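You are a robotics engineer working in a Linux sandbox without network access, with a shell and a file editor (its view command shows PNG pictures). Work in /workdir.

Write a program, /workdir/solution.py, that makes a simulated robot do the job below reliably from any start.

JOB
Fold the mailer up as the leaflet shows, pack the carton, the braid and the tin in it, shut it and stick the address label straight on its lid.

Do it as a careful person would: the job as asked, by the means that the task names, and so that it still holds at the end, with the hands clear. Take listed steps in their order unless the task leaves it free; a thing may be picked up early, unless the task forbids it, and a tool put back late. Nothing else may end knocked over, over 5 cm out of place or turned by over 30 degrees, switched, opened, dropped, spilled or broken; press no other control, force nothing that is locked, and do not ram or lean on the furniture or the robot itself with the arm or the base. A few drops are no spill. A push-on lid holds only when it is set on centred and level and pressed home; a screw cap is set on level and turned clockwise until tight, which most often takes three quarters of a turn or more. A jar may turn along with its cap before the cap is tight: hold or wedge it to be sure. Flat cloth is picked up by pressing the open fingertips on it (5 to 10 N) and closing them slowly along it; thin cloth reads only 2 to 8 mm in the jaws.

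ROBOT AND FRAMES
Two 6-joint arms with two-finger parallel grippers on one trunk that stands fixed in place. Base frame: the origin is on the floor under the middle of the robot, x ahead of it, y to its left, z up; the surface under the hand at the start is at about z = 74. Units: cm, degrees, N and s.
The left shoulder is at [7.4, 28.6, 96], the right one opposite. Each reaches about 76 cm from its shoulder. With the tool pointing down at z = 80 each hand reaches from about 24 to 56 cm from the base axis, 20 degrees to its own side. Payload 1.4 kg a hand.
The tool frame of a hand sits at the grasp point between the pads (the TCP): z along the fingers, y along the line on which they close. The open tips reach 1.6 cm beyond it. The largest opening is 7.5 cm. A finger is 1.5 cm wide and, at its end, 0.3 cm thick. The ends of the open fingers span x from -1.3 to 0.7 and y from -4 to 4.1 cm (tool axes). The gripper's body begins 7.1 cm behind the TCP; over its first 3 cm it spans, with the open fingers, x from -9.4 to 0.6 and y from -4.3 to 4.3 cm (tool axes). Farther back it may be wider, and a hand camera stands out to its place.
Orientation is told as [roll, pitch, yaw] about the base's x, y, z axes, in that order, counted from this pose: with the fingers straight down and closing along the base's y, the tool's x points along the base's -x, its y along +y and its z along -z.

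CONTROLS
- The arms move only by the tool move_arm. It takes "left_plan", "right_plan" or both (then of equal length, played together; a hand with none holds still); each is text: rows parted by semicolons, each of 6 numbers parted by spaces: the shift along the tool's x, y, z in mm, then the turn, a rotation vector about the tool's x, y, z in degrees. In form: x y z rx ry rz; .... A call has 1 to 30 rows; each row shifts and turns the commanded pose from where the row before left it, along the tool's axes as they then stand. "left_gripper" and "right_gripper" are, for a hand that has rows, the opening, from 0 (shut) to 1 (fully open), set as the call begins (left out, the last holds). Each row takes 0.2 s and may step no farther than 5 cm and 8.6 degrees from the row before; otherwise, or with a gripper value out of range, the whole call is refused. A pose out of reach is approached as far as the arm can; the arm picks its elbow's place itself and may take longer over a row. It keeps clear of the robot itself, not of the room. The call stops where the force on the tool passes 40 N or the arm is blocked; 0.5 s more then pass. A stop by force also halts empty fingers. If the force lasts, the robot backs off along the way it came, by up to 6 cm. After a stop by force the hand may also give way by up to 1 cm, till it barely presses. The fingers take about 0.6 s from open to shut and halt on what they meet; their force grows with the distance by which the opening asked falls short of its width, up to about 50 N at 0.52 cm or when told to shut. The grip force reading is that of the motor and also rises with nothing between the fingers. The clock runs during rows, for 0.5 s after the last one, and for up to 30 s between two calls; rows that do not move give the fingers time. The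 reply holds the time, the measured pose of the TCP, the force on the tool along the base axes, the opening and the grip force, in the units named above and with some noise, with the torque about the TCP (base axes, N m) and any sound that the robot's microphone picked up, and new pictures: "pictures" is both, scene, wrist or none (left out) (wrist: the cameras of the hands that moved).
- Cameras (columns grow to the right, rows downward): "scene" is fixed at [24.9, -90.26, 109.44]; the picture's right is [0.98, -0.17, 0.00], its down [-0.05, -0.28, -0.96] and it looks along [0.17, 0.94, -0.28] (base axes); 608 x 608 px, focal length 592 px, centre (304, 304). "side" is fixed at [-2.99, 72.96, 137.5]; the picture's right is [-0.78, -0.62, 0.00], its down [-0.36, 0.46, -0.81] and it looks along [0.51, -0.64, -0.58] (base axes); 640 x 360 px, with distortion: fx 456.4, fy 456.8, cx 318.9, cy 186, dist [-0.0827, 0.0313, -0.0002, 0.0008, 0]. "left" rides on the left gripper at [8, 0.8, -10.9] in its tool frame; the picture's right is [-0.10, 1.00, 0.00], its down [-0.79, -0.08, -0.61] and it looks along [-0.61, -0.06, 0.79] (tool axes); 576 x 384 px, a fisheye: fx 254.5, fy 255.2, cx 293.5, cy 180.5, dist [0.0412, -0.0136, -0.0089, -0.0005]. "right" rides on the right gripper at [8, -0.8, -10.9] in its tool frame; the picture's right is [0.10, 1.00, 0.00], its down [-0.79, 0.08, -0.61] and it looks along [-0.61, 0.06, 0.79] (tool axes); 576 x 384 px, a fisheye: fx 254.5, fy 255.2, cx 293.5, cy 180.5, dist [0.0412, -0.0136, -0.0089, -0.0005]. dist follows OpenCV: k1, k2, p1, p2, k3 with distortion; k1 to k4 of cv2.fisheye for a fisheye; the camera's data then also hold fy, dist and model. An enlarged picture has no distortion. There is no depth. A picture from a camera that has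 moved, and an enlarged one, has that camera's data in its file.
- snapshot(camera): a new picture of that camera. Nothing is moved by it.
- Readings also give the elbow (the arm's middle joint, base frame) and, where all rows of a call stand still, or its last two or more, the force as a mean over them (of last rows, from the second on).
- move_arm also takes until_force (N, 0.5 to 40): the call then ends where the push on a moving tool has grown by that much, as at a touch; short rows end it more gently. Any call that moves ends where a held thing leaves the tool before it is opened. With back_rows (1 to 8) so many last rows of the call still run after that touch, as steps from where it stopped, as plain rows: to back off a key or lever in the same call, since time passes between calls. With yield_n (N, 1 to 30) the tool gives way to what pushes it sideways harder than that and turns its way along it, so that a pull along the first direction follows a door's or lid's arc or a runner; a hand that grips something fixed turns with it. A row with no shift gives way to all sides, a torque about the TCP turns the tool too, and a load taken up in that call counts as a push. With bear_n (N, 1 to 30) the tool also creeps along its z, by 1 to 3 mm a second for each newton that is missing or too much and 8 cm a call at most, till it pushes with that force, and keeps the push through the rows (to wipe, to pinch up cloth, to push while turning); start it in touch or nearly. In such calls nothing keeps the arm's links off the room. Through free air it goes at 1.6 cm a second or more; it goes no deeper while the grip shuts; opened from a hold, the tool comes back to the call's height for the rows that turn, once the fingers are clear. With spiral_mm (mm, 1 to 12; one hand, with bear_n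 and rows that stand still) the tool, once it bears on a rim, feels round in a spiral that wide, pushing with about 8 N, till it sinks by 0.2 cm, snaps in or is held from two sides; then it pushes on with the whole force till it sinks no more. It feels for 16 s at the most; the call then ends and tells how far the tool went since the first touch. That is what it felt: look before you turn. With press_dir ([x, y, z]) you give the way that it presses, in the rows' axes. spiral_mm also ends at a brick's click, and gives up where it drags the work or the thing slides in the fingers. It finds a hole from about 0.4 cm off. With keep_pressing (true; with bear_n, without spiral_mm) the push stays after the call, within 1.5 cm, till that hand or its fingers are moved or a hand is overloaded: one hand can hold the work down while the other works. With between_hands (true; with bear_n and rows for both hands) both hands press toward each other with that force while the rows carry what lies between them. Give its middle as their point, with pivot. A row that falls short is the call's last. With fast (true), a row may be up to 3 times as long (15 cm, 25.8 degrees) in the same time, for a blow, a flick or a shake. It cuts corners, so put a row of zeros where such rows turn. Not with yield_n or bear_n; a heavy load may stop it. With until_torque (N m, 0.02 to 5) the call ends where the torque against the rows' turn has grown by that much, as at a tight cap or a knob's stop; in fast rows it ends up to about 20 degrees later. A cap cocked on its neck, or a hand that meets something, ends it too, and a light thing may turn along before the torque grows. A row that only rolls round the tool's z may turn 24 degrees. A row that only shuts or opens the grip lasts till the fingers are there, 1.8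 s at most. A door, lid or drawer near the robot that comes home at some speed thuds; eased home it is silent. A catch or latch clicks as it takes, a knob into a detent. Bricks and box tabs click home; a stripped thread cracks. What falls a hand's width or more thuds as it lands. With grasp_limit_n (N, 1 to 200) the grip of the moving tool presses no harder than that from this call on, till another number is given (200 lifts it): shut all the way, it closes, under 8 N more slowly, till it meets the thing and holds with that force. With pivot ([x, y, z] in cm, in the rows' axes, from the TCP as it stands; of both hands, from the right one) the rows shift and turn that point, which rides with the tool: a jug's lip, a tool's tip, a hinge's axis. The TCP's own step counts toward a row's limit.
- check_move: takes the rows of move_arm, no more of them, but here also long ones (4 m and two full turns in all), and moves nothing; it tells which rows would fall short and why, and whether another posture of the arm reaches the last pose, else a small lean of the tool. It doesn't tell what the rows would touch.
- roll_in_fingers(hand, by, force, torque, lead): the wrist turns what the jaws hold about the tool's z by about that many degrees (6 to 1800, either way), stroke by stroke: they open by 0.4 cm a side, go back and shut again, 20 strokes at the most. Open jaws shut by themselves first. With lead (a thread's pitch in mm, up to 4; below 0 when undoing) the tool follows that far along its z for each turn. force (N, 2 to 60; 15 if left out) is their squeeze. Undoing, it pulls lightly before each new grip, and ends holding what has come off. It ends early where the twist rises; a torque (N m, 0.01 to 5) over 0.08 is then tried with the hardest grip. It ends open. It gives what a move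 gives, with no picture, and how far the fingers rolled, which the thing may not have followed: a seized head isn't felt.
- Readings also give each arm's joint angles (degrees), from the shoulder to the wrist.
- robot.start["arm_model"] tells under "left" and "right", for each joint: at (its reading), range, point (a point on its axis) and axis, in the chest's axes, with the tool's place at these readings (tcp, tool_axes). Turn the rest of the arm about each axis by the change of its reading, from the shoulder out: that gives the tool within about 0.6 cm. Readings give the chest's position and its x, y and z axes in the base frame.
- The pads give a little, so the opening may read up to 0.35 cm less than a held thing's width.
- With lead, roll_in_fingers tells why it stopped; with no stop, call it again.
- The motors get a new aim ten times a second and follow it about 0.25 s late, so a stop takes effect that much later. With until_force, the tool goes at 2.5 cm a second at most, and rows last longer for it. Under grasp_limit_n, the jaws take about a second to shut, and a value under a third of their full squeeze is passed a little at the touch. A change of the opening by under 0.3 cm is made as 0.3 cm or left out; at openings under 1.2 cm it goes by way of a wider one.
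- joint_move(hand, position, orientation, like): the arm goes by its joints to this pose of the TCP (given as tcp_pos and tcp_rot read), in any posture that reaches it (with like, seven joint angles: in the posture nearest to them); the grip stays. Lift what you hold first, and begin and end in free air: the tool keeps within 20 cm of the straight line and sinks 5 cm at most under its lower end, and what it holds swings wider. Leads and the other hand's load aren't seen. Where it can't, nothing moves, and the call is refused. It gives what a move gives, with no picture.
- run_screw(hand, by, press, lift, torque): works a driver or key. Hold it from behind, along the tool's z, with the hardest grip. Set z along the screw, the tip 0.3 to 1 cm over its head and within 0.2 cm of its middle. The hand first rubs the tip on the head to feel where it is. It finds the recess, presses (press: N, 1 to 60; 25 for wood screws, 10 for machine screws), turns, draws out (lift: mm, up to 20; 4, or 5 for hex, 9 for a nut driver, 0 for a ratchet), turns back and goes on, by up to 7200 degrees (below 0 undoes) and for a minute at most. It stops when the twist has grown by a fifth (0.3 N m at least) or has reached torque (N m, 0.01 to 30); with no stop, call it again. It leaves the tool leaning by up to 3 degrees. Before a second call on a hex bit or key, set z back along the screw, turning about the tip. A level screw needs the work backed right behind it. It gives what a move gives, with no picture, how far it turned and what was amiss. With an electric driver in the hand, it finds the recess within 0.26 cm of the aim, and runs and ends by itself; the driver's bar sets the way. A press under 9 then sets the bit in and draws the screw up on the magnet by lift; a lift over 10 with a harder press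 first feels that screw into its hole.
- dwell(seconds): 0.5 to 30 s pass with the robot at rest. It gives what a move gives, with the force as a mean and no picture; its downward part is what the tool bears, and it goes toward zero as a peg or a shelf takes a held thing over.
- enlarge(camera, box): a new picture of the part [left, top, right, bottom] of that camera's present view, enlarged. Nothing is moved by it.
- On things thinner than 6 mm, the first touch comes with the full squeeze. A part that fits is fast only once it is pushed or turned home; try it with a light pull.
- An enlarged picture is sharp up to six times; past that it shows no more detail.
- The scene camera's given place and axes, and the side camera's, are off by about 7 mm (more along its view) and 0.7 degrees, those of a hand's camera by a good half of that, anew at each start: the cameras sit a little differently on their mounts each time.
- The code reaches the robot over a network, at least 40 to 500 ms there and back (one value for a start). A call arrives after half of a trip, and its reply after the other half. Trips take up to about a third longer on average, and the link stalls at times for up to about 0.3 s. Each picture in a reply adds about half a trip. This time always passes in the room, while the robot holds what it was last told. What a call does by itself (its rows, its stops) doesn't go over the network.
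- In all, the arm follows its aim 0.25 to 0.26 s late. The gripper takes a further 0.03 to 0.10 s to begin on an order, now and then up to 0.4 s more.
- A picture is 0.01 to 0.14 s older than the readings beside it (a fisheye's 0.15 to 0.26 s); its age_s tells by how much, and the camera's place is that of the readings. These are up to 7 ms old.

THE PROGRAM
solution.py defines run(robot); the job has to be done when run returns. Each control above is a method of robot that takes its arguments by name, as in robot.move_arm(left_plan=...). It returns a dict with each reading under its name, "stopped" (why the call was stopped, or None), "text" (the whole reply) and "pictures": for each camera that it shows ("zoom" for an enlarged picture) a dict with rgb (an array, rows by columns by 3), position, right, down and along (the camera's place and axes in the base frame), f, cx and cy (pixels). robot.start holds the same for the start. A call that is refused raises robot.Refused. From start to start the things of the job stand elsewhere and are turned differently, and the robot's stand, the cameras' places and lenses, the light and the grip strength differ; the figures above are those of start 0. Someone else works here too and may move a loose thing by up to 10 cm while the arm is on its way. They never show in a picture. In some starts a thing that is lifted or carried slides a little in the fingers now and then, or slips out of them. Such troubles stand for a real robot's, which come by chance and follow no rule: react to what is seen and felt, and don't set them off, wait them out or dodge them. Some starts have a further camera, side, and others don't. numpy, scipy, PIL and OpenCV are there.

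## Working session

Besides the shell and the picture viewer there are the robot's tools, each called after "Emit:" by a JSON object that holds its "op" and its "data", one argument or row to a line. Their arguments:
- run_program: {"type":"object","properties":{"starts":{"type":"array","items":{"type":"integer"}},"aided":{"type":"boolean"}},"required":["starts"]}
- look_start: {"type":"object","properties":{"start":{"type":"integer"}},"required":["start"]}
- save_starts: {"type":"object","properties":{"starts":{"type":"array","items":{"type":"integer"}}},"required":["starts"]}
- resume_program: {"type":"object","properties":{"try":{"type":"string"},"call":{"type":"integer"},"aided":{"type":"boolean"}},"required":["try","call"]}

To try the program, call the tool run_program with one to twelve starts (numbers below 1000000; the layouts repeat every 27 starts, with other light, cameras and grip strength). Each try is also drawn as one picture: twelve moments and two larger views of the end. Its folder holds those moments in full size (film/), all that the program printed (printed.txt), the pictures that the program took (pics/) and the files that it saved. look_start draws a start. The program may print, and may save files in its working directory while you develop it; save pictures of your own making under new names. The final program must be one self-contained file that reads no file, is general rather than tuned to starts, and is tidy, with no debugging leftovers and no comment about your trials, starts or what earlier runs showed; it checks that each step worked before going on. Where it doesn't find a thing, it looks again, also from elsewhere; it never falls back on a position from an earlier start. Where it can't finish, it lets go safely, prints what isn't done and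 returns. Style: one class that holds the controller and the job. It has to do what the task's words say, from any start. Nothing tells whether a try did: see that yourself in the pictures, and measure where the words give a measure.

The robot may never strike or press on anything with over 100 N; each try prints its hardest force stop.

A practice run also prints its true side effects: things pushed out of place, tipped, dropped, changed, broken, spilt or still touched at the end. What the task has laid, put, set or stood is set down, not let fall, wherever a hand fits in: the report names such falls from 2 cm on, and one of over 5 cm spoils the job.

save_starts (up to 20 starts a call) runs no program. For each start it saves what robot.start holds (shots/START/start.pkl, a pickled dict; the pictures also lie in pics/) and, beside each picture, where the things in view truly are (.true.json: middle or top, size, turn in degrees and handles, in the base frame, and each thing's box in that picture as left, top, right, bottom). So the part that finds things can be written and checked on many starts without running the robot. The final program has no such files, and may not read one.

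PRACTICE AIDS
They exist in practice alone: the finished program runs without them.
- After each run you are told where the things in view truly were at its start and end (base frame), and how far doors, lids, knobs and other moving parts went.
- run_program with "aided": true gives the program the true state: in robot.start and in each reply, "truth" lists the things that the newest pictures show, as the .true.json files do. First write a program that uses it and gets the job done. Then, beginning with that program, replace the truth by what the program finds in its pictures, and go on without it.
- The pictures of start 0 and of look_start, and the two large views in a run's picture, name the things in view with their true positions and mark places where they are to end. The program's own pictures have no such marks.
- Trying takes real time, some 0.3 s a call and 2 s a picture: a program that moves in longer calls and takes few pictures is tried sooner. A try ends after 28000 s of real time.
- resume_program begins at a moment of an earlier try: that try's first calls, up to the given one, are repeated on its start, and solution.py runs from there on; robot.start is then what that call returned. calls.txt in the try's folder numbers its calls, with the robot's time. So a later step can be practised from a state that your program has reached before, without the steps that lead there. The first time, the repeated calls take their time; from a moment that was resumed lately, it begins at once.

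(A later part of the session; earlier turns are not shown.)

```bash
cd /workdir && cat src/4_pack.py src/5_lid.py src/6_label.py src/7_job.py src/9_tail.py
```

```text
    # ------------------------------------------------------------ packing

    def roomy_place(self, outline, poses, enough):
        """The place near the present one that keeps an outline clear and leaves enough leeway in the poses, and its cost."""
        places = np.stack(np.meshgrid(np.arange(36, 47, 1.5), np.arange(-14, 13, 2), np.arange(-112, -83, 4)), -1).reshape(-1, 3)
        places = np.r_[[self.place], places]
        costs = 2 * self.crowding(places, outline) + np.abs(places - self.place) @ [.03, .03, .015] + .3
        costs[0] -= .3
        best, poses = (np.inf, None), list(poses)
        for k in np.argsort(costs):
            lack = 0
            for n, (hand, target) in enumerate(poses):
                if costs[k] + lack >= best[0]:
                    poses.insert(0, poses.pop(max(0, n - 1)))
                    break
                lack = max(lack, enough - self.leeway(hand, [target], places[k]))
            best = min(best, (costs[k] + lack, k), key=lambda choice: choice[0])
        return places[best[1]], best[0]

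    def set_box_aside(self):
        """Slides the finished box to where both hands have room to pack and shut it, and lets go of it."""
        self.angles.update(back=89.5, front=89, lid=0)
        room = [u + 1j * v for u in range(-13, 18, 2) for v in range(-6, 7, 2)]
        self.go('left', self.aside('left'), grip=OPENING)
        self.shift_box(self.roomy_place(room, self.hard_poses(), 4)[0])
        self.go('left', self.aside('left', 22, -5))
        self.let_go('right', self.aside('right'))
        self.holding = None
        self.look(HANDS, ['lid'])

    def sight_good(self, name, near=False):
        """Where, and how high, the right camera sees one of the goods outside the box, if it does."""
        view = self.view('right')
        mailer = cv2.dilate(cover(view, mailer_rims(self.place, self.angles)), np.ones((15, 15)))
        place, floor, share = find_good(view, good_evidence(view, name) * (1 - mailer), name, TRAY, near)
        self.log('== good', name, place, round(floor, 2), round(share, 2))
        return place if share > .25 else None, floor

    def search_good(self, name):
        """Looks over the tray and round it until one of the goods is seen; gives its place."""
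        middle, shoulder = self.tray.mean(0), self.arms['right']['points'][0, :2]
        beside = self.to_base(pose((19, -3, 0), np.eye(3)))[0][:2]
        for spot in [*(middle + [(-3, 0), (7, 3), (8, -9), (-6, -9)]), beside]:
            out = unit(spot - shoulder)
            place = np.r_[shoulder + out * np.clip((spot - shoulder) @ out, 28, 48), np.degrees(np.arctan2(*out[::-1])) - 90]

            def at(pitch):
                return pose(19 * Z, across('right', 0, pitch))

            pitch = self.least_pitch('right', lambda p: [at(p)], range(0, 46, 5), place)
            self.drive({'right': self.swing('right', at(pitch), place)}, {'right': OPENING}, step=4)
            place = self.sight_good(name)[0]
            if place is not None:
                return place
        return None

    @staticmethod
    def on_good(u, v, z):
        """The pose that holds one of the goods with its underside's middle at a point."""
        return pose((u, v - .2, z + .7), across('right', 0, 34))

    def holds_good(self, name):
        return abs(self.gap('right') - GOODS[name][0][0]) < .7

    def pick_good(self, name, place):
        """Closes in on one of the goods, looking again on the way, and lifts it; tells whether that worked."""
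        def ease(place):
            turn = self.aim['right'][1].T @ self.to_base(self.on_good(0, 0, 0), place)[1]
            return min(6, self.leeway('right', [self.on_good(0, 0, z) for z in (0, 4)], place)) - .01 * np.linalg.norm(spin_of(turn))

        def at(up):
            tcp, axes, _ = self.on_good(0, 0, floor + up)
            return self.hover('right', tcp + TIP * axes[:, 2], axes, place)

        floor = TRAY
        for look, up in enumerate((7, 3.2, 3.2, 3.2, 3.2)):
            place = max((place + turn * Z for turn in range(0, 360, 20 if name == 'tin' else 180)), key=ease)
            self.drive({'right': self.swing('right', at(up), place)}, {'right': GOODS[name][0][0] + 1.8})
            seen, floor = self.sight_good(name, near=True)
            if seen is None:
                return False
            change = np.r_[seen[:2] - place[:2], 0 if name == 'tin' else (seen[2] - place[2] + 90) % 180 - 90]
            place = place + change
            if look and (np.abs(change) < [1, 1, 10]).all():
                break
        else:
            return False
        self.go('right', at(2), at(0), place=place, step=.7, hold=1)
        self.go('right', at(0), place=place, grip=0, hold=9, grasp_limit_n=7)
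        if not self.holds_good(name):
            self.go('right', at(0), at(0), at(0), at(7), place=place, grip=OPENING)
            return False
        self.carrying = name
        self.go('right', at(1), at(2), at(4), at(9), place=place, step=2)
        return True

    def set_good_down(self, name, u, floor):
        """Carries one of the goods over the side wall and sets it down toward the back, clear of the tuck."""
        self.drive({'right': self.swing('right', self.on_good(22, 0, 10))})
        self.look()
        if not self.holds_good(name):
            raise Trouble(f'the {name} slipped out of the fingers')
        self.go('right', self.on_good(13, -1, 10), self.on_good(u, -1, 9.5), self.on_good(u, .1, 8.5))
        self.go('right', self.on_good(u, .1, floor + 6), self.on_good(u, .1, floor + 2), step=1.2)
        self.go('right', self.on_good(u, .9, floor + .9), self.on_good(u, .9, floor + .1), step=.5, hold=1)
        self.carrying = None
        self.go('right', *[self.on_good(u, .9, floor + .1)] * 3, self.on_good(u, .7, floor + 2), self.on_good(u, .1, 8),
                self.on_good(u + 3, -1, 10), self.aside('right', 10, -7, 13), grip=GOODS[name][0][0] + .8, step=2)

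    def lies_in_box(self, name, floor):
        """Looks into the box from above; tells whether one of the goods lies there."""
        looking = [self.hover('right', point, along('right')) for point in ((10, -7, 13), (0, -2, 13))]
        self.drive({'right': self.swing('right', self.aside('right', 10, -7, 13))})
        self.go('right', *looking, grip=OPENING)
        view, (origin, axes) = self.view('right'), frame_of(self.place)
        corners = origin + np.c_[rectangle(np.array([17, 10])), [floor + THICK] * 4] @ axes.T
        inside = cv2.fillPoly(np.zeros(view['light'].shape, np.uint8), [np.int32(project(view, corners))], 1) > 0
        place, _, share = find_good(view, np.where(inside, good_evidence(view, name, inside), -1), name, floor)
        self.log('== inside', name, (place[:2] - origin[:2]) @ axes[:2, :2], place[2] - self.place[2], round(share, 2))
        self.go('right', looking[0], self.aside('right', 15, -6))
        return share > .25

    def pack_good(self, name, u, floor):
        """Takes one of the goods from the tray and sets it down in the box."""
        for _ in range(5):
            place = self.search_good(name)
            try:
                if place is not None and not self.pick_good(name, place):
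                    continue
                if place is not None:
                    self.set_good_down(name, u, floor)
            except Trouble:
                self.log('== trouble')
                if self.carrying and self.holds_good(name):
                    raise
                self.carrying = None
                self.drive({'right': [lifted(self.aim['right'], Z * max(0, TABLE + 11 - self.aim['right'][0][2]))]})
            if self.lies_in_box(name, floor):
                return
        raise Trouble(f'the {name} could not be packed')

    def pack(self):
        self.pack_good('carton', -2.8, CARD)
        self.pack_good('braid', 3.1, CARD)
        self.pack_good('tin', -2.8, CARD + THICK)

    # ------------------------------------------------------------ shutting the lid

    def on_lid(self, point, axes, part=(0, 0, TIP), push=(0, 0, 0), **angles):
        """A pose that rides on the lid: the point as on the flat blank, the axes as for the upright lid."""
        turn, shift = panel_frames({**self.angles, **angles})['lid']
        return pose(shift + turn @ point, turn @ spin(-90 * U) @ axes, part, push)

    def pinch_lid(self, hand, out=0, up=0, push=(0, 0, 0), **angles):
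        """The pose in which the jaws straddle the lid's side, over its wing."""
        return self.on_lid((SIDE[hand] * (5.5 + out), LID + 6.2 + up, 0), along(hand, 68), push=push, **angles)

    def by_wing(self, hand, angle, out=0, up=0, gap=5.5):
        """The pose with the front fingertip on a wing that stands at this angle."""
        g = SIDE[hand]
        return self.on_lid((g * (WING + 3.8 * cos(angle) + out), LID + 5.8 + up, 3.8 * sin(angle)), along(hand, 68),
                           (0, g * gap / 2, TIP))

    def poke(self, name, u, v, force=0, off=0, **angles):
        """The pose with the right hand's shut fingertips on the outside of the lid or the tuck."""
        turn, shift = panel_frames({**self.angles, **angles})[name]
        return pose(shift + turn @ (u, v, -CARD / 2 - off), along('right', 35, 15), tip_for(35), force * turn[:, 2])

    def on_tuck(self, angle, lid=44, force=6, off=0):
        return self.poke('tuck', -3, TUCK + 4.8, force, off, lid=lid, tuck=angle)

    def on_top(self, lid, force=0, off=0):
        return self.poke('lid', 1, TUCK - 1.5, force, off, lid=lid)

    def hard_poses(self):
        """The poses that are hardest to reach in packing the box and shutting it, each with its hand."""
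        left = [self.pinch_lid('left', out, lid=lid) for out, lid in ((0, 0), (0, 60), (5, 60))]
        right = [self.on_tuck(0, off=3), self.on_tuck(70), self.on_tuck(125, 60), self.on_good(3, 0, 2), self.on_good(-3, 0, 9)]
        return ([(hand, self.by_wing(hand, -25, 0, up)) for hand in HANDS for up in (0, 4.3)]
                + [('left', target) for target in left] + [('right', target) for target in right])

    def take_by_lid(self):
        """The left hand comes down over the lid's side and pinches it."""
        self.go('left', lifted(self.pinch_lid('left', 4.5, 4.5), -7 * V), self.pinch_lid('left', 4, 4.5), grip=5)
        self.go('left', self.pinch_lid('left', 2, 1.5), self.pinch_lid('left', .6), step=2)
        self.go('left', self.pinch_lid('left', .6), grip=0, hold=4, grasp_limit_n=200)
        if self.gap('left') < .08:
            raise Trouble('the lid was missed')
        self.go('left', self.pinch_lid('left', .6, 0, -4 * Z))

    def crease_wing(self, hand):
        """Sweeps a wing inward and pinches it flat on the lid."""
        for _ in range(3):
            self.go(hand, self.by_wing(hand, -25, 0, 4.3), self.by_wing(hand, -25), grip=5.5, step=2)
            self.go(hand, *[self.by_wing(hand, a) for a in range(-25, 136, 16)], step=1)
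            self.go(hand, self.pinch_lid(hand), grip=0, hold=4, step=.5, grasp_limit_n=200)
            self.peek(hand)
            if self.gap(hand) > .37:
                return
            self.go(hand, *[self.pinch_lid(hand)] * 3, self.pinch_lid(hand, 2, 1.5), self.pinch_lid(hand, 4, 4.5), grip=5.5)
        raise Trouble(f'the {hand} wing would not fold')

    def crease_wings(self):
        """Creases both wings so that they spring back about square to the lid; the left hand keeps hold of it."""
        self.look(HANDS, ['lid'])
        self.take_by_lid()
        self.go('right', lifted(self.by_wing('right', 0, 0, 4.5), -7 * V), grip=5.5)
        self.crease_wing('right')
        self.go('left', self.pinch_lid('left', .6))
        self.go('left', *[self.pinch_lid('left', .6)] * 3, self.pinch_lid('left', 2, 1.5), self.pinch_lid('left', 4.5, 4.5), grip=4)
        self.crease_wing('left')
        self.go('right', self.pinch_lid('right'), *[self.by_wing('right', a) for a in range(135, 74, -15)],
                self.by_wing('right', 75, 3), grip=5.5, step=1.5)
        self.angles.update({'left wing': 172, 'right wing': 102})

    def fold_tuck(self):
        """Brings the lid part way down and folds the tuck in behind the front wall; the left hand still holds the lid."""
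        def holder(lid, against=(0, 0, 0)):
            return self.to_base(self.pinch_lid('left', 0, 0, -4 * Z - .8 * np.minimum(against, (0, 9, 0)), lid=lid), place)

        place, lid = self.place, 0
        for _ in range(4):
            self.drive({'left': [holder(a) for a in np.linspace(lid, 44, 7)],
                        'right': [self.to_base(lifted(self.on_tuck(0, force=0), (17, 0, 3)))]}, {'right': 0}, step=1.5)
            self.go('right', self.on_tuck(0, force=0, off=3), self.on_tuck(0, force=0, off=.5), step=2)
            for stage, step in (([(a, 44) for a in np.linspace(10, 125, 12)], 1), ([(125, a) for a in (48, 52, 56, 60)], .7)):
                self.drive({'right': [self.to_base(self.on_tuck(*state)) for state in stage],
                            'left': [holder(state[1], self.on_tuck(*state)[2][:3]) for state in stage]}, step=step, hold=1)
            away = [self.on_tuck(112, 60, 0, 1), lifted(self.on_tuck(100, 60, 0, 1), 6 * Z),
                    self.hover('right', (5, -6, 16), along('right', 20, 10))]
            self.drive({'right': [self.to_base(target) for target in away], 'left': [holder(60)]})
            self.zoom((0, 0, 8))
            propped, self.angles['lid'] = self.where('left')[0][2] - self.aim['left'][0][2] > .2, 60
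            if self.measure(['right'], 'tuck', [0, 20, 40, 60, 110]) > 85 and not propped:
                return
            lid = 60
        raise Trouble('the tuck would not go in')

    def shut_lid(self):
        """The right hand takes the lid over from the left one and presses it home."""
        self.go('right', self.on_top(60, 0, 2))
        self.go('right', self.on_top(60), self.on_top(62, 3), step=.7)
        pinch = lifted(self.to_mailer(self.aim['left']), 0)
        self.go('left', pinch, pinch, lifted(pinch, -5 * U), grip=2.2, step=1)
        self.go('left', lifted(pinch, (-6, 0, 5)), self.hover('left', (-15, -3, 16), along('left', 25)))
        self.angles.update({'tuck': 88, 'left wing': 100, 'right wing': 100})
        for force in (20, 25, 30):
            self.go('right', *[self.on_top(a, 3) for a in range(66, 85, 6)], step=.5)
            self.press('right', lambda up, push: self.on_top(91, push, up), force)
            self.go('right', self.on_top(90), self.on_top(70, 0, 1), self.on_top(50, 0, 3), lifted(self.on_top(50, 0, 3), (5, 0, 3)))
            self.go('right', self.hover('right', (12, -3, 16), along('right', 15)), grip=OPENING)
            self.angles['lid'] = 91
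            lid = likeliest(self.look(), self.place, self.angles, 'lid', range(55, 92, 4))
            self.log('== lid', lid)
            if lid > 80:
                return
            self.go('right', lifted(self.on_top(50, 0, 3), (5, 0, 3)), self.on_top(50, 0, 1), grip=0)
        raise Trouble('the lid would not stay shut')

    # ------------------------------------------------------------ the label

    def spot_label(self):
        """Looks at the feeder until the label is seen from straight in front of it; gives its place."""
        place, sure = np.r_[self.feeder.mean(0) - (4, 0), -90], False
        for up in (9, 5, 5, 12, 5, 5):
            def at(pitch):
                return pose((0, -3.2, FEEDER + up), across('left', 0, pitch))

            pitch = self.least_pitch('left', lambda p: [at(p)], range(0, 46, 5), place)
            self.drive({'left': self.swing('left', at(pitch), place)}, {'left': OPENING}, step=4)
            seen, share = find_label(self.view('left'), place, FEEDER)
            self.log('== label', seen, share)
            if share > .45:
                if sure and (np.abs(seen - place) < [1.5, 1.5, 6]).all():
                    return seen
                place = seen
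            sure = share > .45
        raise Trouble('the label was not found')

    @staticmethod
    def picking(turn, tilt, side):
        """Poses in the label's frame: before its free end, round it, pinching it, and peeling it off."""
        axes, low = edgewise(turn, tilt, side), np.array([0, -2.4, FEEDER + .1])
        back, tip = -unit(axes[:, 2] * [1, 1, 0]), np.array([0, -1.45 - 1.5 * cos(tilt), FEEDER + 1.5 * sin(tilt)])
        return [pose(point, axes) for point in (low + 4 * back + 5 * Z, low + 3.5 * back, low, tip, tip + 2 * Z, tip + 8 * Z)]

    @staticmethod
    def laying(turn, side, v=0):
        """Poses that set the label's far end on the lid, lower the rest and then back out from under it."""
        return [pose((LABEL_AT, v + along_v, HEIGHT + CARD / 2 + up), edgewise(turn, 40, side))
                for along_v, up in ((-.6, 7.5), (-.6, 5.1), (-1.8, 3.3), (-2.3, 1.1), (-5, 1.3), (-6, 8))]

    def plan_label(self, label):
        """The way of holding the label and the place for the box that leave the left arm most room."""
        room, plans = [u + 1j * v for u in range(-14, 15, 2) for v in range(-6, 7, 2)], []
        for side, turn in ((-1, 0), (-1, 8), (-1, -15), (1, 0), (1, -15), (1, -30)):
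            leeway, tilt = max((min(2.5, self.leeway('left', self.picking(turn, tilt, side)[1::2], label)), tilt) for tilt in (45, 38, 30))
            plans.append((2.5 - leeway + abs(turn) / 50 + side / 2, turn, tilt, side))
        best = np.inf,
        for cost, turn, tilt, side in sorted(plans):
            if cost < best[0]:
                place, more = self.roomy_place(room, [('left', self.laying(turn, side)[k]) for k in (0, 4, 5)], 2.5)
                best = min(best, (cost + more, turn, tilt, side, place), key=lambda plan: plan[0])
        self.log('== plan', best)
        return best[1:]

    def turn_box(self, goal):
        """Slides the shut box to a place between a fingertip of each hand."""
        def at(hand, out, up=0, force=0):
            g = SIDE[hand]
            return pose((g * (OUTER + .35 + out), 0, 3 + up), across(hand, 25, 10), push=-g * force * U)

        self.move({hand: [at(hand, 5, 11), at(hand, 3, 3), at(hand, 1)] for hand in HANDS}, {hand: 0 for hand in HANDS})
        self.move({hand: [at(hand, 0), at(hand, 0, 0, 6)] for hand in HANDS}, step=.4, hold=1)
        self.drive({hand: [self.to_base(at(hand, 0, 0, 6), place) for place in np.linspace(self.place, goal, 5)]
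                    for hand in HANDS}, step=1, hold=1)
        self.place = goal
        self.move({hand: [at(hand, 0), at(hand, 1.5), at(hand, 3, 3), at(hand, 5, 11), self.aside(hand)]
                   for hand in HANDS})

    def pick_label(self, label, turn, tilt, side):
        """Pinches the label's free end and peels it off the feeder."""
        above, before, around, pinch, *peeling = self.picking(turn, tilt, side)
        self.drive({'left': self.swing('left', above, label)}, {'left': 3})
        self.go('left', before, place=label, step=2)
        self.go('left', around, place=label, step=.7, hold=1)
        self.go('left', pinch, place=label, grip=0, hold=5, step=.4, grasp_limit_n=20)
        self.go('left', peeling[0], place=label, step=.5)
        self.go('left', peeling[1], place=label, step=1)

    def dab(self, u, v, up=0, force=0):
        """The pose with the right hand's shut fingertips on the label."""
        return pose((u, v, HEIGHT + CARD / 2 + up), along('right', 40, -12), tip_for(30), -force * Z)

    def lay_label(self, turn, side):
        """Lays the held label on the lid from its far end on, and smooths it down; tells whether it was in the hand."""
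        above = self.laying(turn, side)[0]
        self.go('right', self.hover('right', (12.5, 5.5, 15), along('right', 15)), grip=OPENING)
        self.drive({'left': self.swing('left', lifted(above, (-14, -2, 2))) + [self.to_base(above)]}, hold=1)
        tcp, tool, _ = self.where('left')
        (out, askew), share = find_held_label(self.view('right'), tcp + TIP * tool[:, 2], frame_of(self.place)[1] @ spin(-47 * U))
        self.log('== held', np.array([out, askew, share]))
        if share < .4:
            return False
        above, *lowering, out, away = self.laying(turn - askew, side, -.7 * out) if share > .7 else self.laying(turn, side)
        self.move({'left': [above], 'right': [pose((13, 3, 12), along('right', 40))]}, {'right': 0}, hold=1)
        self.go('left', *lowering, step=.5)
        self.go('right', self.dab(LABEL_AT, 2.8, 3), self.dab(LABEL_AT, 2.8, 1))
        top, _ = self.press('right', lambda up, push: self.dab(LABEL_AT, 2.8, up, push), 9)
        self.go('left', lowering[-1], grip=1, hold=3)
        self.go('left', out, step=.4)
        self.go('left', away, step=2)
        self.drive({'left': self.swing('left', self.aside('left', 23))})
        way = [self.dab(LABEL_AT, 2.8, top), self.dab(LABEL_AT, 2.8, top + .8)]
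        for k, v in enumerate(np.linspace(3.6, -3.6, 10)):
            u = LABEL_AT + 1.5 * (-1) ** k
            way += [self.dab(u, v, top + up, push) for up, push in ((.8, 0), (0, 0), (0, 6), (0, 6), (0, 6), (0, 0), (.8, 0))]
        self.go('right', *way, step=.8)
        return True

    def stick_label(self):
        """Takes the label from the feeder and sticks it on the lid."""
        for _ in range(3):
            self.move({hand: [self.aside(hand)] for hand in HANDS}, {hand: OPENING for hand in HANDS})
            label = self.spot_label()
            turn, tilt, side, goal = self.plan_label(label)
            if np.abs(goal - self.place).max() > .1:
                self.drive({'left': self.swing('left', self.aside('left'))})
                self.turn_box(goal)
                label = self.spot_label()
            self.pick_label(label, turn, tilt, side)
            self.look(['right'])
            if self.lay_label(turn, side):
                break
        else:
            raise Trouble('the label could not be picked up')
        self.go('right', self.dab(LABEL_AT, 0, 6), self.hover('right', (-3, -1, 15), along('right')), grip=OPENING)
        place, share = find_label(self.view('right'), self.place, HEIGHT + CARD / 2, 12)
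        self.log('== stuck', place, share)
        self.go('right', self.hover('right', (14, -3, 17), along('right')))
        if share < .5 or abs(place[2] - self.place[2]) > 8:
            raise Trouble('the label is not seen straight on the lid')

    # ------------------------------------------------------------ the job

    def fold(self):
        """Folds the flat blank into an open box with both side walls locked."""
        self.crease_back_ear('right')
        self.crease_back_ear('left')
        self.stand_front_wall()
        self.crease_front_ear('left')
        self.crease_front_ear('right')
        self.raise_back_wall()
        self.roll_side('right')
        self.lock_side('right')
        self.change_hands()
        self.roll_side('left')
        self.lock_side('left')

    def withdraw(self):
        """Puts down what is carried, opens both hands and lifts them clear."""
        for hand in HANDS:
            try:
                here = lifted(self.aim[hand], 0)
                if self.carrying and hand == 'right':
                    self.drive({hand: [lifted(here, Z * (TABLE + 2 - here[0][2]))]}, step=1, until_force=8)
            except Trouble:
                pass
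            try:
                here, self.carrying = self.where(hand), None
                self.drive({hand: [here] * 3 + [lifted(here, Z * max(0, TABLE + 16 - here[0][2]))]},
                           {hand: min(OPENING, self.gap(hand) + 1.5)}, step=2)
            except Trouble as trouble:
                print(f'The {hand} hand is not clear: {trouble}.')

    def run(self):
        steps = [('fold the mailer', (self.look_around, self.square_up, self.fold)),
                 ('pack the carton, the braid and the tin', (self.set_box_aside, self.pack)),
                 ('shut the lid', (self.crease_wings, self.fold_tuck, self.shut_lid)),
                 ('stick the label on', (self.stick_label,))]
        for k, (_, parts) in enumerate(steps):
            try:
                for part in parts:
                    part()
            except (Trouble, self.robot.Refused) as trouble:
                print(f'Stopped because {trouble}. Not done:', '; '.join(name for name, _ in steps[k:]) + '.')
                self.withdraw()
                return
        print('The mailer is folded, packed, shut and labelled.')


def run(robot):
    MailerJob(robot).run()
```

Emit:
{"op": "run_program", "data": {
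  "starts": [37,27,68,101,130,158]
}}

```text
start 37: the program ran to its end; ended at 679 s after 387 calls; force stops 0; side effects: none; picture: runs/084_start37/film.png
truly, at the start (base frame, cm): mailer middle [45.7, 12.0, 74.1], turned -77.0 degrees; carton middle [45.9, -23.8, 75.2], turned -96.0 degrees; mailer inside top [46.1, 12.1, 74.3], turned -77.0 degrees; braid middle [54.0, -25.1, 75.2], turned -103.0 degrees; tin middle [62.2, -26.5, 75.2], turned -91.0 degrees; address label middle [49.6, 46.2, 81.5], turned -121.0 degrees; mailer left inner wall middle [40.9, 32.3, 74.1], turned to 0.0 degrees (shut 90.0, open 0.0); mailer left wall top middle [41.8, 28.6, 74.1], turned to 0.0 degrees (shut 90.0, open 0.0); label feeder middle [53.1, 44.1, 77.7], turned -121.0 degrees; mailer left front ear middle [34.7, 21.0, 74.1], turned to -0.0 degrees (shut 90.0, open 0.0); mailer left outer wall middle [42.7, 24.7, 74.1], turned to -0.0 degrees (shut 90.0, open 0.0); mailer left back ear middle [51.5, 25.0, 74.1], turned to 0.0 degrees (shut 90.0, open 0.0); order tray middle [54.0, -25.1, 74.6], turned -99.0 degrees; mailer front wall middle [37.2, 10.0, 74.1], turned to 0.0 degrees (shut 90.0, open 0.0); mailer left lid wing middle [60.1, 26.6, 74.1], turned to 0.0 degrees (shut 90.0, open 0.0)
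truly, at the end (base frame, cm): mailer middle [44.7, 2.5, 74.1], turned -106.0 degrees; carton middle [45.6, 5.0, 75.1], turned 164.0 degrees; mailer inside top [45.1, 2.4, 74.3], turned -106.0 degrees; braid middle [44.5, -0.8, 75.1], turned 164.0 degrees; tin middle [46.2, 4.7, 76.7], turned -117.0 degrees; address label middle [44.7, 0.7, 81.4], turned -104.0 degrees; mailer right wall top middle [42.3, -6.2, 81.5], turned to 90.2 degrees (shut 90.0, open 0.0); mailer right front ear middle [39.5, -5.4, 77.7], turned to 89.8 degrees (shut 90.0, open 0.0); mailer right lid wing middle [42.9, -4.9, 78.6], turned to 102.9 degrees (shut 90.0, open 0.0); mailer right outer wall middle [42.2, -6.5, 77.8], turned to 89.6 degrees (shut 90.0, open 0.0); mailer right inner wall middle [42.4, -5.8, 77.9], turned to 89.2 degrees (shut 90.0, open 0.0); mailer right back ear middle [45.0, -7.0, 77.6], turned to 89.5 degrees (shut 90.0, open 0.0); mailer left wall top middle [47.2, 11.2, 81.5], turned to 86.8 degrees (shut 90.0, open 0.0); mailer lid middle [44.8, 2.5, 81.2], turned to 91.5 degrees (shut 90.0, open 0.0); mailer left outer wall middle [47.3, 11.5, 77.8], turned to 89.6 degrees (shut 90.0, open 0.0); mailer left front ear middle [44.4, 11.9, 77.7], turned to 89.9 degrees (shut 90.0, open 0.0)
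truly, parts that move: mailer left inner wall turns from 90 (shut) to 0 (open) degrees: 0 at the start, 0 to 110.4 on the way, 92.6 at the end; mailer left wall top turns from 90 (shut) to 0 (open) degrees: 0 at the start, 0 to 99.2 on the way, 86.8 at the end; mailer left front ear turns from 90 (shut) to 0 (open) degrees: -0 at the start, -27.9 to 172 on the way, 89.9 at the end; mailer left outer wall turns from 90 (shut) to 0 (open) degrees: -0 at the start, -0 to 90.4 on the way, 89.6 at the end; mailer left back ear turns from 90 (shut) to 0 (open) degrees: 0 at the start, 0 to 172 on the way, 89.5 at the end; mailer front wall turns from 90 (shut) to 0 (open) degrees: 0 at the start, 0 to 147.1 on the way, 89.3 at the end; mailer left lid wing turns from 90 (shut) to 0 (open) degrees: 0 at the start, 0 to 172 on the way, 103.2 at the end; mailer right inner wall turns from 90 (shut) to 0 (open) degrees: 0 at the start, 0 to 110.2 on the way, 89.2 at the end

start 27: the program ran to its end; ended at 893 s after 536 calls; force stops 0; side effects: none; picture: runs/084_start27/film.png
truly, at the start (base frame, cm): mailer middle [38.9, 1.0, 74.1], turned -22.0 degrees; carton middle [37.7, -37.2, 75.2], turned -42.0 degrees; mailer inside top [39.0, 1.4, 74.3], turned -22.0 degrees; braid middle [43.5, -31.4, 75.2], turned -49.0 degrees; tin middle [49.3, -25.4, 75.2], turned -37.0 degrees; address label middle [40.3, 43.1, 81.5], turned -97.0 degrees; mailer left back ear middle [31.6, 13.2, 74.1], turned to 0.0 degrees (shut 90.0, open 0.0); mailer left outer wall middle [26.8, 5.8, 74.1], turned to -0.0 degrees (shut 90.0, open 0.0); mailer left wall top middle [23.1, 7.3, 74.1], turned to -0.0 degrees (shut 90.0, open 0.0); mailer back wall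 middle [42.1, 9.2, 74.1], turned to -0.0 degrees (shut 90.0, open 0.0); mailer left lid wing middle [35.1, 21.2, 74.1], turned to 0.0 degrees (shut 90.0, open 0.0); mailer left inner wall middle [19.5, 8.7, 74.1], turned to -0.0 degrees (shut 90.0, open 0.0); order tray middle [43.5, -31.4, 74.6], turned -45.0 degrees; mailer left front ear middle [25.2, -2.8, 74.1], turned to -0.0 degrees (shut 90.0, open 0.0); mailer lid middle [45.3, 17.3, 74.1], turned to -0.0 degrees (shut 90.0, open 0.0); mailer front wall middle [35.6, -7.1, 74.1], turned to 0.0 degrees (shut 90.0, open 0.0)
truly, at the end (base frame, cm): mailer middle [38.1, -2.5, 74.1], turned -90.0 degrees; carton middle [39.2, 0.1, 75.1], turned -1.0 degrees; mailer inside top [38.5, -2.5, 74.3], turned -90.0 degrees; braid middle [38.6, -5.7, 75.1], turned 0.0 degrees; tin middle [38.5, 0.1, 76.7], turned -29.0 degrees; address label middle [38.9, -4.4, 81.4], turned -89.0 degrees; mailer right wall top middle [38.1, -11.5, 81.4], turned to 92.4 degrees (shut 90.0, open 0.0); mailer right front ear middle [35.2, -11.4, 77.7], turned to 89.5 degrees (shut 90.0, open 0.0); mailer right lid wing middle [38.3, -10.1, 78.6], turned to 102.9 degrees (shut 90.0, open 0.0); mailer right outer wall middle [38.1, -11.8, 77.8], turned to 89.6 degrees (shut 90.0, open 0.0); mailer right inner wall middle [38.1, -11.1, 77.9], turned to 87.0 degrees (shut 90.0, open 0.0); mailer right back ear middle [40.9, -11.5, 77.6], turned to 89.5 degrees (shut 90.0, open 0.0); mailer left wall top middle [38.2, 6.6, 81.5], turned to 86.9 degrees (shut 90.0, open 0.0); mailer lid middle [38.2, -2.5, 81.2], turned to 91.5 degrees (shut 90.0, open 0.0); mailer left outer wall middle [38.2, 6.9, 77.8], turned to 89.6 degrees (shut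 90.0, open 0.0); mailer left front ear middle [35.3, 6.6, 77.7], turned to 89.5 degrees (shut 90.0, open 0.0)
truly, parts that move: mailer left back ear turns from 90 (shut) to 0 (open) degrees: 0 at the start, 0 to 172 on the way, 89.5 at the end; mailer left outer wall turns from 90 (shut) to 0 (open) degrees: -0 at the start, -0 to 90.5 on the way, 89.6 at the end; mailer left wall top turns from 90 (shut) to 0 (open) degrees: -0 at the start, -0 to 99.2 on the way, 86.9 at the end; mailer back wall turns from 90 (shut) to 0 (open) degrees: -0 at the start, -0 to 91.1 on the way, 91 at the end; mailer left lid wing turns from 90 (shut) to 0 (open) degrees: 0 at the start, 0 to 172 on the way, 103.2 at the end; mailer left inner wall turns from 90 (shut) to 0 (open) degrees: -0 at the start, -0 to 110.9 on the way, 92.6 at the end; mailer left front ear turns from 90 (shut) to 0 (open) degrees: -0 at the start, -39.9 to 172 on the way, 89.5 at the end; mailer lid turns from 90 (shut) to 0 (open) degrees: -0 at the start, -0.5 to 91.5 on the way, 91.5 at the end

start 68: the program ran to its end; ended at 926 s after 498 calls; force stops 0; side effects: parcel tray was pushed out of place; parcel right side is still touched; parcel right inner is still touched; picture: runs/084_start68/film.png
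truly, at the start (base frame, cm): mailer middle [50.5, 2.5, 74.1], turned -32.0 degrees; carton middle [45.1, -41.5, 75.2], turned -22.0 degrees; mailer inside top [50.7, 2.8, 74.3], turned -32.0 degrees; braid middle [48.5, -34.0, 75.2], turned -29.0 degrees; tin middle [52.0, -26.5, 75.2], turned -17.0 degrees; address label middle [54.5, 37.3, 81.5], turned -85.0 degrees; label feeder middle [58.5, 37.7, 77.7], turned -85.0 degrees; order tray middle [48.5, -34.0, 74.6], turned -25.0 degrees; mailer left inner wall middle [32.9, 13.7, 74.1], turned to 0.0 degrees (shut 90.0, open 0.0); mailer left lid wing middle [50.6, 23.0, 74.1], turned to 0.0 degrees (shut 90.0, open 0.0); mailer left back ear middle [45.6, 15.9, 74.1], turned to 0.0 degrees (shut 90.0, open 0.0); mailer left wall top middle [36.2, 11.6, 74.1], turned to 0.0 degrees (shut 90.0, open 0.0); mailer left outer wall middle [39.5, 9.5, 74.1], turned to -0.0 degrees (shut 90.0, open 0.0)
truly, at the end (base frame, cm): mailer middle [39.0, 0.1, 74.1], turned -89.0 degrees; carton middle [42.8, -47.2, 75.2], turned -12.0 degrees; mailer inside top [39.4, 0.1, 74.3], turned -89.0 degrees; braid middle [45.0, -39.2, 75.2], turned -19.0 degrees; tin middle [47.2, -31.2, 75.2], turned -7.0 degrees; address label middle [54.5, 37.3, 81.5], turned -85.0 degrees; mailer right inner wall middle [39.1, -8.5, 77.8], turned to 86.2 degrees (shut 90.0, open 0.0); mailer right outer wall middle [39.2, -9.2, 77.8], turned to 90.3 degrees (shut 90.0, open 0.0); mailer right front ear middle [36.3, -8.9, 77.7], turned to 89.8 degrees (shut 90.0, open 0.0); mailer right wall top middle [39.2, -8.8, 81.4], turned to 94.2 degrees (shut 90.0, open 0.0); mailer right back ear middle [42.0, -8.8, 77.7], turned to 89.8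 degrees (shut 90.0, open 0.0); mailer left lid wing middle [44.0, 11.1, 86.3], turned to 0.1 degrees (shut 90.0, open 0.0); mailer left wall top middle [38.8, 9.2, 81.4], turned to 94.7 degrees (shut 90.0, open 0.0); mailer front wall middle [33.8, 0.1, 77.8], turned to 89.6 degrees (shut 90.0, open 0.0); mailer right lid wing middle [44.4, -10.6, 86.3], turned to 0.0 degrees (shut 90.0, open 0.0); mailer back wall middle [44.2, 0.2, 77.8], turned to 89.5 degrees (shut 90.0, open 0.0)
truly, parts that move: mailer left inner wall turns from 90 (shut) to 0 (open) degrees: 0 at the start, 0 to 110.2 on the way, 84.9 at the end; mailer left lid wing turns from 90 (shut) to 0 (open) degrees: 0 at the start, 0 to 0.1 on the way, 0.1 at the end; mailer left back ear turns from 90 (shut) to 0 (open) degrees: 0 at the start, 0 to 172 on the way, 89.5 at the end; mailer left wall top turns from 90 (shut) to 0 (open) degrees: 0 at the start, 0 to 99.1 on the way, 94.7 at the end; mailer left outer wall turns from 90 (shut) to 0 (open) degrees: -0 at the start, -0 to 90.4 on the way, 89.6 at the end; mailer left front ear turns from 90 (shut) to 0 (open) degrees: -0 at the start, -23.6 to 172 on the way, 89.5 at the end; mailer front wall turns from 90 (shut) to 0 (open) degrees: 0 at the start, 0 to 145.1 on the way, 89.6 at the end; mailer back wall turns from 90 (shut) to 0 (open) degrees: -0 at the start, -0 to 89.5 on the way, 89.5 at the end

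start 101: the program ran to its end; ended at 733 s after 404 calls; force stops 0; side effects: none; picture: runs/084_start101/film.png
truly, at the start (base frame, cm): mailer middle [46.2, 2.9, 74.1], turned -68.0 degrees; carton middle [39.8, -34.9, 75.2], turned -91.0 degrees; mailer inside top [46.5, 3.1, 74.3], turned -68.0 degrees; braid middle [48.0, -35.5, 75.2], turned -98.0 degrees; tin middle [56.3, -36.0, 75.2], turned -86.0 degrees; address label middle [50.5, 42.4, 81.5], turned -123.0 degrees; label feeder middle [53.8, 40.1, 77.7], turned -123.0 degrees; mailer left inner wall middle [38.3, 22.3, 74.1], turned to 0.0 degrees (shut 90.0, open 0.0); mailer left wall top middle [39.8, 18.7, 74.1], turned to 0.0 degrees (shut 90.0, open 0.0); order tray middle [48.0, -35.5, 74.6], turned -94.0 degrees; mailer left outer wall middle [41.3, 15.0, 74.1], turned to -0.0 degrees (shut 90.0, open 0.0); mailer left front ear middle [33.9, 10.2, 74.1], turned to -0.0 degrees (shut 90.0, open 0.0); mailer left back ear middle [50.0, 16.6, 74.1], turned to 0.0 degrees (shut 90.0, open 0.0); mailer left lid wing middle [58.2, 19.5, 74.1], turned to 0.0 degrees (shut 90.0, open 0.0)
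truly, at the end (base frame, cm): mailer middle [41.7, 2.1, 74.1], turned -108.0 degrees; carton middle [43.1, 4.5, 75.1], turned -19.0 degrees; mailer inside top [42.1, 2.0, 74.3], turned -108.0 degrees; braid middle [40.9, -1.2, 75.1], turned -17.0 degrees; tin middle [43.3, 4.0, 76.7], turned -133.0 degrees; address label middle [41.9, 0.2, 81.4], turned -107.0 degrees; mailer right wall top middle [39.0, -6.5, 81.5], turned to 86.4 degrees (shut 90.0, open 0.0); mailer right front ear middle [36.2, -5.6, 77.7], turned to 89.7 degrees (shut 90.0, open 0.0); mailer right lid wing middle [39.6, -5.2, 78.6], turned to 102.9 degrees (shut 90.0, open 0.0); mailer right outer wall middle [38.9, -6.8, 77.8], turned to 89.6 degrees (shut 90.0, open 0.0); mailer right inner wall middle [39.1, -6.1, 77.9], turned to 93.1 degrees (shut 90.0, open 0.0); mailer right back ear middle [41.7, -7.3, 77.6], turned to 89.5 degrees (shut 90.0, open 0.0); mailer left wall top middle [44.4, 10.7, 81.4], turned to 91.5 degrees (shut 90.0, open 0.0); mailer lid middle [41.7, 2.1, 81.2], turned to 91.5 degrees (shut 90.0, open 0.0); mailer left outer wall middle [44.5, 11.0, 77.8], turned to 89.6 degrees (shut 90.0, open 0.0); mailer left front ear middle [41.6, 11.6, 77.7], turned to 89.6 degrees (shut 90.0, open 0.0)
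truly, parts that move: mailer left inner wall turns from 90 (shut) to 0 (open) degrees: 0 at the start, 0 to 108.4 on the way, 87.9 at the end; mailer left wall top turns from 90 (shut) to 0 (open) degrees: 0 at the start, 0 to 99.2 on the way, 91.5 at the end; mailer left outer wall turns from 90 (shut) to 0 (open) degrees: -0 at the start, -0 to 90.4 on the way, 89.6 at the end; mailer left front ear turns from 90 (shut) to 0 (open) degrees: -0 at the start, -28.4 to 172 on the way, 89.6 at the end; mailer left back ear turns from 90 (shut) to 0 (open) degrees: 0 at the start, 0 to 172 on the way, 89.5 at the end; mailer left lid wing turns from 90 (shut) to 0 (open) degrees: 0 at the start, 0 to 172 on the way, 103.2 at the end; mailer right front ear turns from 90 (shut) to 0 (open) degrees: -0 at the start, -28.4 to 172 on the way, 89.7 at the end; mailer right inner wall turns from 90 (shut) to 0 (open) degrees: 0 at the start, 0 to 110.5 on the way, 93.1 at the end

start 130: the program ran to its end; ended at 549 s after 299 calls; force stops 0; side effects: parcel right side is still touched; parcel right inner is still touched; picture: runs/084_start130/film.png
truly, at the start (base frame, cm): mailer middle [42.3, -17.4, 74.1], turned -111.0 degrees; carton middle [45.1, -43.8, 75.2], turned -108.0 degrees; mailer inside top [42.7, -17.5, 74.3], turned -111.0 degrees; braid middle [52.8, -46.7, 75.2], turned -115.0 degrees; tin middle [60.5, -49.7, 75.2], turned -103.0 degrees; address label middle [44.3, 24.7, 81.5], turned -58.0 degrees; mailer left front ear middle [38.4, -3.7, 74.1], turned to -0.0 degrees (shut 90.0, open 0.0); mailer front wall middle [34.2, -14.2, 74.1], turned to -0.0 degrees (shut 90.0, open 0.0); mailer left outer wall middle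 [47.1, -5.3, 74.1], turned to -0.0 degrees (shut 90.0, open 0.0); mailer left wall top middle [48.6, -1.6, 74.1], turned to 0.0 degrees (shut 90.0, open 0.0); mailer left inner wall middle [50.0, 2.0, 74.1], turned to 0.0 degrees (shut 90.0, open 0.0); mailer right front ear middle [30.2, -24.7, 74.1], turned to -0.0 degrees (shut 90.0, open 0.0); mailer left back ear middle [54.5, -10.1, 74.1], turned to 0.0 degrees (shut 90.0, open 0.0); mailer right outer wall middle [37.6, -29.5, 74.1], turned to -0.0 degrees (shut 90.0, open 0.0); mailer back wall middle [50.6, -20.6, 74.1], turned to -0.0 degrees (shut 90.0, open 0.0); mailer right inner wall middle [34.7, -36.8, 74.1], turned to 0.0 degrees (shut 90.0, open 0.0)
truly, at the end (base frame, cm): mailer middle [38.7, -1.1, 74.2], turned -92.0 degrees; carton middle [45.1, -43.8, 75.2], turned -108.0 degrees; mailer inside top [39.1, -1.1, 74.3], turned -92.0 degrees; braid middle [52.8, -46.7, 75.2], turned -115.0 degrees; tin middle [60.5, -49.7, 75.2], turned -103.0 degrees; address label middle [40.1, 19.5, 74.3], turned -73.0 degrees; mailer right inner wall middle [38.5, -9.7, 77.9], turned to 87.9 degrees (shut 90.0, open 0.0); mailer right outer wall middle [38.5, -10.4, 77.8], turned to 90.0 degrees (shut 90.0, open 0.0); mailer right front ear middle [35.7, -10.0, 77.6], turned to 89.5 degrees (shut 90.0, open 0.0); mailer right wall top middle [38.5, -10.0, 81.4], turned to 92.5 degrees (shut 90.0, open 0.0); mailer right back ear middle [41.4, -10.1, 77.7], turned to 89.5 degrees (shut 90.0, open 0.0); mailer left front ear middle [36.2, 7.8, 77.6], turned to 95.7 degrees (shut 90.0, open 0.0); mailer left lid wing middle [44.5, 9.7, 86.4], turned to 0.1 degrees (shut 90.0, open 0.0); mailer front wall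 middle [33.6, -0.9, 77.8], turned to 90.8 degrees (shut 90.0, open 0.0); mailer lid middle [44.2, -1.2, 86.5], turned to -1.5 degrees (shut 90.0, open 0.0); mailer left back ear middle [41.9, 7.8, 77.7], turned to 92.2 degrees (shut 90.0, open 0.0)
truly, parts that move: mailer left front ear turns from 90 (shut) to 0 (open) degrees: -0 at the start, -26.7 to 172 on the way, 95.7 at the end; mailer front wall turns from 90 (shut) to 0 (open) degrees: -0 at the start, -0 to 146.2 on the way, 90.8 at the end; mailer left outer wall turns from 90 (shut) to 0 (open) degrees: -0 at the start, -2.3 to 7.2 on the way, 0.1 at the end; mailer left wall top turns from 90 (shut) to 0 (open) degrees: 0 at the start, -1.5 to 0 on the way, -0.2 at the end; mailer left inner wall turns from 90 (shut) to 0 (open) degrees: 0 at the start, -1.2 to 0 on the way, -0.3 at the end; mailer right front ear turns from 90 (shut) to 0 (open) degrees: -0 at the start, -26.7 to 172 on the way, 89.5 at the end; mailer left back ear turns from 90 (shut) to 0 (open) degrees: 0 at the start, 0 to 172 on the way, 92.2 at the end; mailer right outer wall turns from 90 (shut) to 0 (open) degrees: -0 at the start, -0.2 to 90.4 on the way, 90 at the end

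start 158: the program ran to its end; ended at 718 s after 378 calls; force stops 0; side effects: none; picture: runs/084_start158/film.png
truly, at the start (base frame, cm): mailer middle [45.7, 10.2, 74.1], turned -104.0 degrees; carton middle [40.5, -25.7, 75.2], turned -83.0 degrees; mailer inside top [46.1, 10.1, 74.3], turned -104.0 degrees; braid middle [48.7, -25.2, 75.2], turned -90.0 degrees; tin middle [57.0, -24.7, 75.2], turned -78.0 degrees; address label middle [52.2, 45.6, 81.5], turned -80.0 degrees; mailer front wall middle [37.2, 12.3, 74.1], turned to -0.0 degrees (shut 90.0, open 0.0); mailer left front ear middle [40.1, 23.2, 74.1], turned to -0.0 degrees (shut 90.0, open 0.0); mailer right front ear middle [34.6, 1.3, 74.1], turned to -0.0 degrees (shut 90.0, open 0.0); mailer left outer wall middle [48.9, 22.8, 74.1], turned to -0.0 degrees (shut 90.0, open 0.0); mailer right outer wall middle [42.6, -2.4, 74.1], turned to -0.0 degrees (shut 90.0, open 0.0); mailer left wall top middle [49.8, 26.6, 74.1], turned to 0.0 degrees (shut 90.0, open 0.0); mailer right wall top middle [41.6, -6.3, 74.1], turned to 0.0 degrees (shut 90.0, open 0.0); mailer back wall middle [54.3, 8.0, 74.1], turned to -0.0 degrees (shut 90.0, open 0.0); mailer left inner wall middle [50.8, 30.4, 74.1], turned to 0.0 degrees (shut 90.0, open 0.0); mailer right inner wall middle [40.7, -10.1, 74.1], turned to 0.0 degrees (shut 90.0, open 0.0)
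truly, at the end (base frame, cm): mailer middle [40.0, 4.6, 74.1], turned -81.0 degrees; carton middle [40.7, 7.4, 75.1], turned 8.0 degrees; mailer inside top [40.4, 4.7, 74.3], turned -81.0 degrees; braid middle [41.3, 1.4, 75.1], turned -171.0 degrees; tin middle [40.7, 7.1, 76.7], turned -81.0 degrees; address label middle [41.2, 2.2, 81.4], turned -81.0 degrees; mailer right wall top middle [41.5, -4.3, 81.5], turned to 90.1 degrees (shut 90.0, open 0.0); mailer right front ear middle [38.6, -4.7, 77.7], turned to 89.5 degrees (shut 90.0, open 0.0); mailer right lid wing middle [41.5, -2.8, 78.6], turned to 103.0 degrees (shut 90.0, open 0.0); mailer right outer wall middle [41.5, -4.6, 77.8], turned to 89.6 degrees (shut 90.0, open 0.0); mailer right inner wall middle [41.4, -3.9, 77.9], turned to 89.3 degrees (shut 90.0, open 0.0); mailer right back ear middle [44.2, -3.8, 77.6], turned to 89.5 degrees (shut 90.0, open 0.0); mailer left wall top middle [38.6, 13.5, 81.5], turned to 86.9 degrees (shut 90.0, open 0.0); mailer lid middle [40.0, 4.6, 81.2], turned to 91.5 degrees (shut 90.0, open 0.0); mailer left outer wall middle [38.5, 13.9, 77.8], turned to 89.6 degrees (shut 90.0, open 0.0); mailer left front ear middle [35.7, 13.1, 77.7], turned to 89.5 degrees (shut 90.0, open 0.0)
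truly, parts that move: mailer front wall turns from 90 (shut) to 0 (open) degrees: -0 at the start, -0.1 to 145.5 on the way, 89.3 at the end; mailer left front ear turns from 90 (shut) to 0 (open) degrees: -0 at the start, -24.6 to 172 on the way, 89.5 at the end; mailer right front ear turns from 90 (shut) to 0 (open) degrees: -0 at the start, -24.6 to 172 on the way, 89.5 at the end; mailer left outer wall turns from 90 (shut) to 0 (open) degrees: -0 at the start, -0 to 90.5 on the way, 89.6 at the end; mailer right outer wall turns from 90 (shut) to 0 (open) degrees: -0 at the start, -0 to 90.5 on the way, 89.6 at the end; mailer left wall top turns from 90 (shut) to 0 (open) degrees: 0 at the start, 0 to 98.8 on the way, 86.9 at the end; mailer right wall top turns from 90 (shut) to 0 (open) degrees: 0 at the start, 0 to 98.3 on the way, 90.1 at the end; mailer back wall turns from 90 (shut) to 0 (open) degrees: -0 at the start, -0.1 to 91.1 on the way, 91 at the end
```

```bash
cd /workdir && python3 sm.py 6
```

```text
# 084_start101 look_around@0:edge 32 square_up@11:(39 0 -90 0) back_ear_r@45:92/0 back_ear_l@61:91/0 stand_front@77 front_ear_l@102:99/0 front_ear_r@115:99/0 raise_back@128 roll_r@150 lock_r@160:click change_hands@184:(38.5 0 -90 0) roll_l@193 lock_l@203:click set_box_aside@228 pack@236:c9,c8,c7,IN(-3.2 0.6 -0 0.9),b7,b8(-0.1),b8(0.0),b8,b9(0.0),IN(2.9 0.2 2 0.7),t9,t9(-0.1),t6,STOP289r,trouble,IN(-7.7 5.2 0.0),t9,t9,t7(0.0),IN(-3.0 1.1 0.9) wings@315 fold_tuck@334:tuck101/0,tuck101/0 shut_lid@342:lid91/0 stick_label@358:L10,L10,plan(1.3 0 45 1),L10,L10,held(-0.6 -0.8 1.00),stuck(-109.7 0.50) END 404 real 1111
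# 084_start130 look_around@0:edge 28 square_up@11:(39 0 -90 0) back_ear_r@38:86/0 back_ear_l@54:86/0,85/0 stand_front@70 front_ear_l@95:101/0 front_ear_r@108:102/0 raise_back@121 roll_r@143 lock_r@153:click change_hands@177:(38.5 0 -90 0) roll_l@186 lock_l@196:STOP199l,STOP207l,PRESS22/8/-1.2,PRESS22/16/-1.2,STOP295l,ERR Trouble('the left side wall would not lock') lock_side:1321 END 299 real 1172
# 084_start158 look_around@0:edge 33 square_up@11:(39 11 -90 0) back_ear_r@38:91/0,92/0 back_ear_l@54:92/0 stand_front@70 front_ear_l@95:96/0 front_ear_r@108:102/0 raise_back@121 roll_r@143 lock_r@153:click change_hands@184:(38.5 0 -90 0) roll_l@193 lock_l@203:click set_box_aside@229 pack@237:c9,c9,c8,IN(-2.5 0.9 -2 0.9),b8,b9(-0.2),b8(-0.2),IN(3.7 0.5 2 0.8),t9,t9,t6(-0.1),IN(-2.7 0.9 0.9) wings@298 fold_tuck@317:tuck110/0,tuck110/0 shut_lid@325:lid91/0 stick_label@341:L8,L8,plan(-0.5 0 45 -1),held(0.6 0.5 0.98),stuck(-82.7 0.92) END 378 real 1112
# 084_start27 look_around@0:edge 22 square_up@11:(39 4.5 -90 0) back_ear_r@52:89/0 back_ear_l@68:88/0 stand_front@84 front_ear_l@110:91/0 front_ear_r@123:93/0 raise_back@136 roll_r@158 lock_r@168:click change_hands@235:(38.5 -4.5 -90 0) roll_l@244 lock_l@254:click set_box_aside@387 pack@395:c9,c8,c6,IN(-3.0 0.9 0 0.9),b8,b9,b9,IN(3.0 0.4 1 0.7),t9,t8(0.0),t5(-0.1),IN(-3.1 0.3 0.9) wings@456 fold_tuck@475:tuck98/0,tuck98/0 shut_lid@483:lid91/0 stick_label@499:L10,L9,plan(0.4 8 45 -1),held(-0.1 -2.5 1.00),stuck(-91.3 1.00) END 536 real 1538
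# 084_start37 look_around@0:edge 31 square_up@11:(39 9.5 -90 0) back_ear_r@31:87/0,88/0 back_ear_l@47:81/0,AGREE0.78,81/0,AGREE0.78 stand_front@63 front_ear_l@88:96/0 front_ear_r@101:93/0 raise_back@114 roll_r@136 lock_r@146:click change_hands@182:(38.5 0 -90 0) roll_l@191 lock_l@201:click set_box_aside@229 pack@237:c7,c8(-0.2),c7(-0.2),IN(-3.2 0.3 0 0.9),b8,b9(-0.1),b8,IN(2.8 1.2 0 0.8),t9,t9(-0.1),t6(-0.4),IN(-3.2 1.0 0.9) wings@298 fold_tuck@317:tuck110/0,tuck110/0 shut_lid@325:lid87/0 stick_label@341:L10,L10,plan(1.2 0 45 1),L10,L10,held(0.1 -2.6 0.97),stuck(-103.2 0.56) END 387 real 1088
# 084_start68 look_around@0:edge 32 square_up@11:(39 0 -90 0) back_ear_r@52:92/0,93/0 back_ear_l@68:93/0 stand_front@84 front_ear_l@109:99/0 front_ear_r@122:92/0 raise_back@135 roll_r@157 lock_r@167:click change_hands@296:(38.5 0 -90 0) roll_l@305 lock_l@315:ERR Trouble('the left side wall would not lock') lock_side:1321 END 498 real 1750
```

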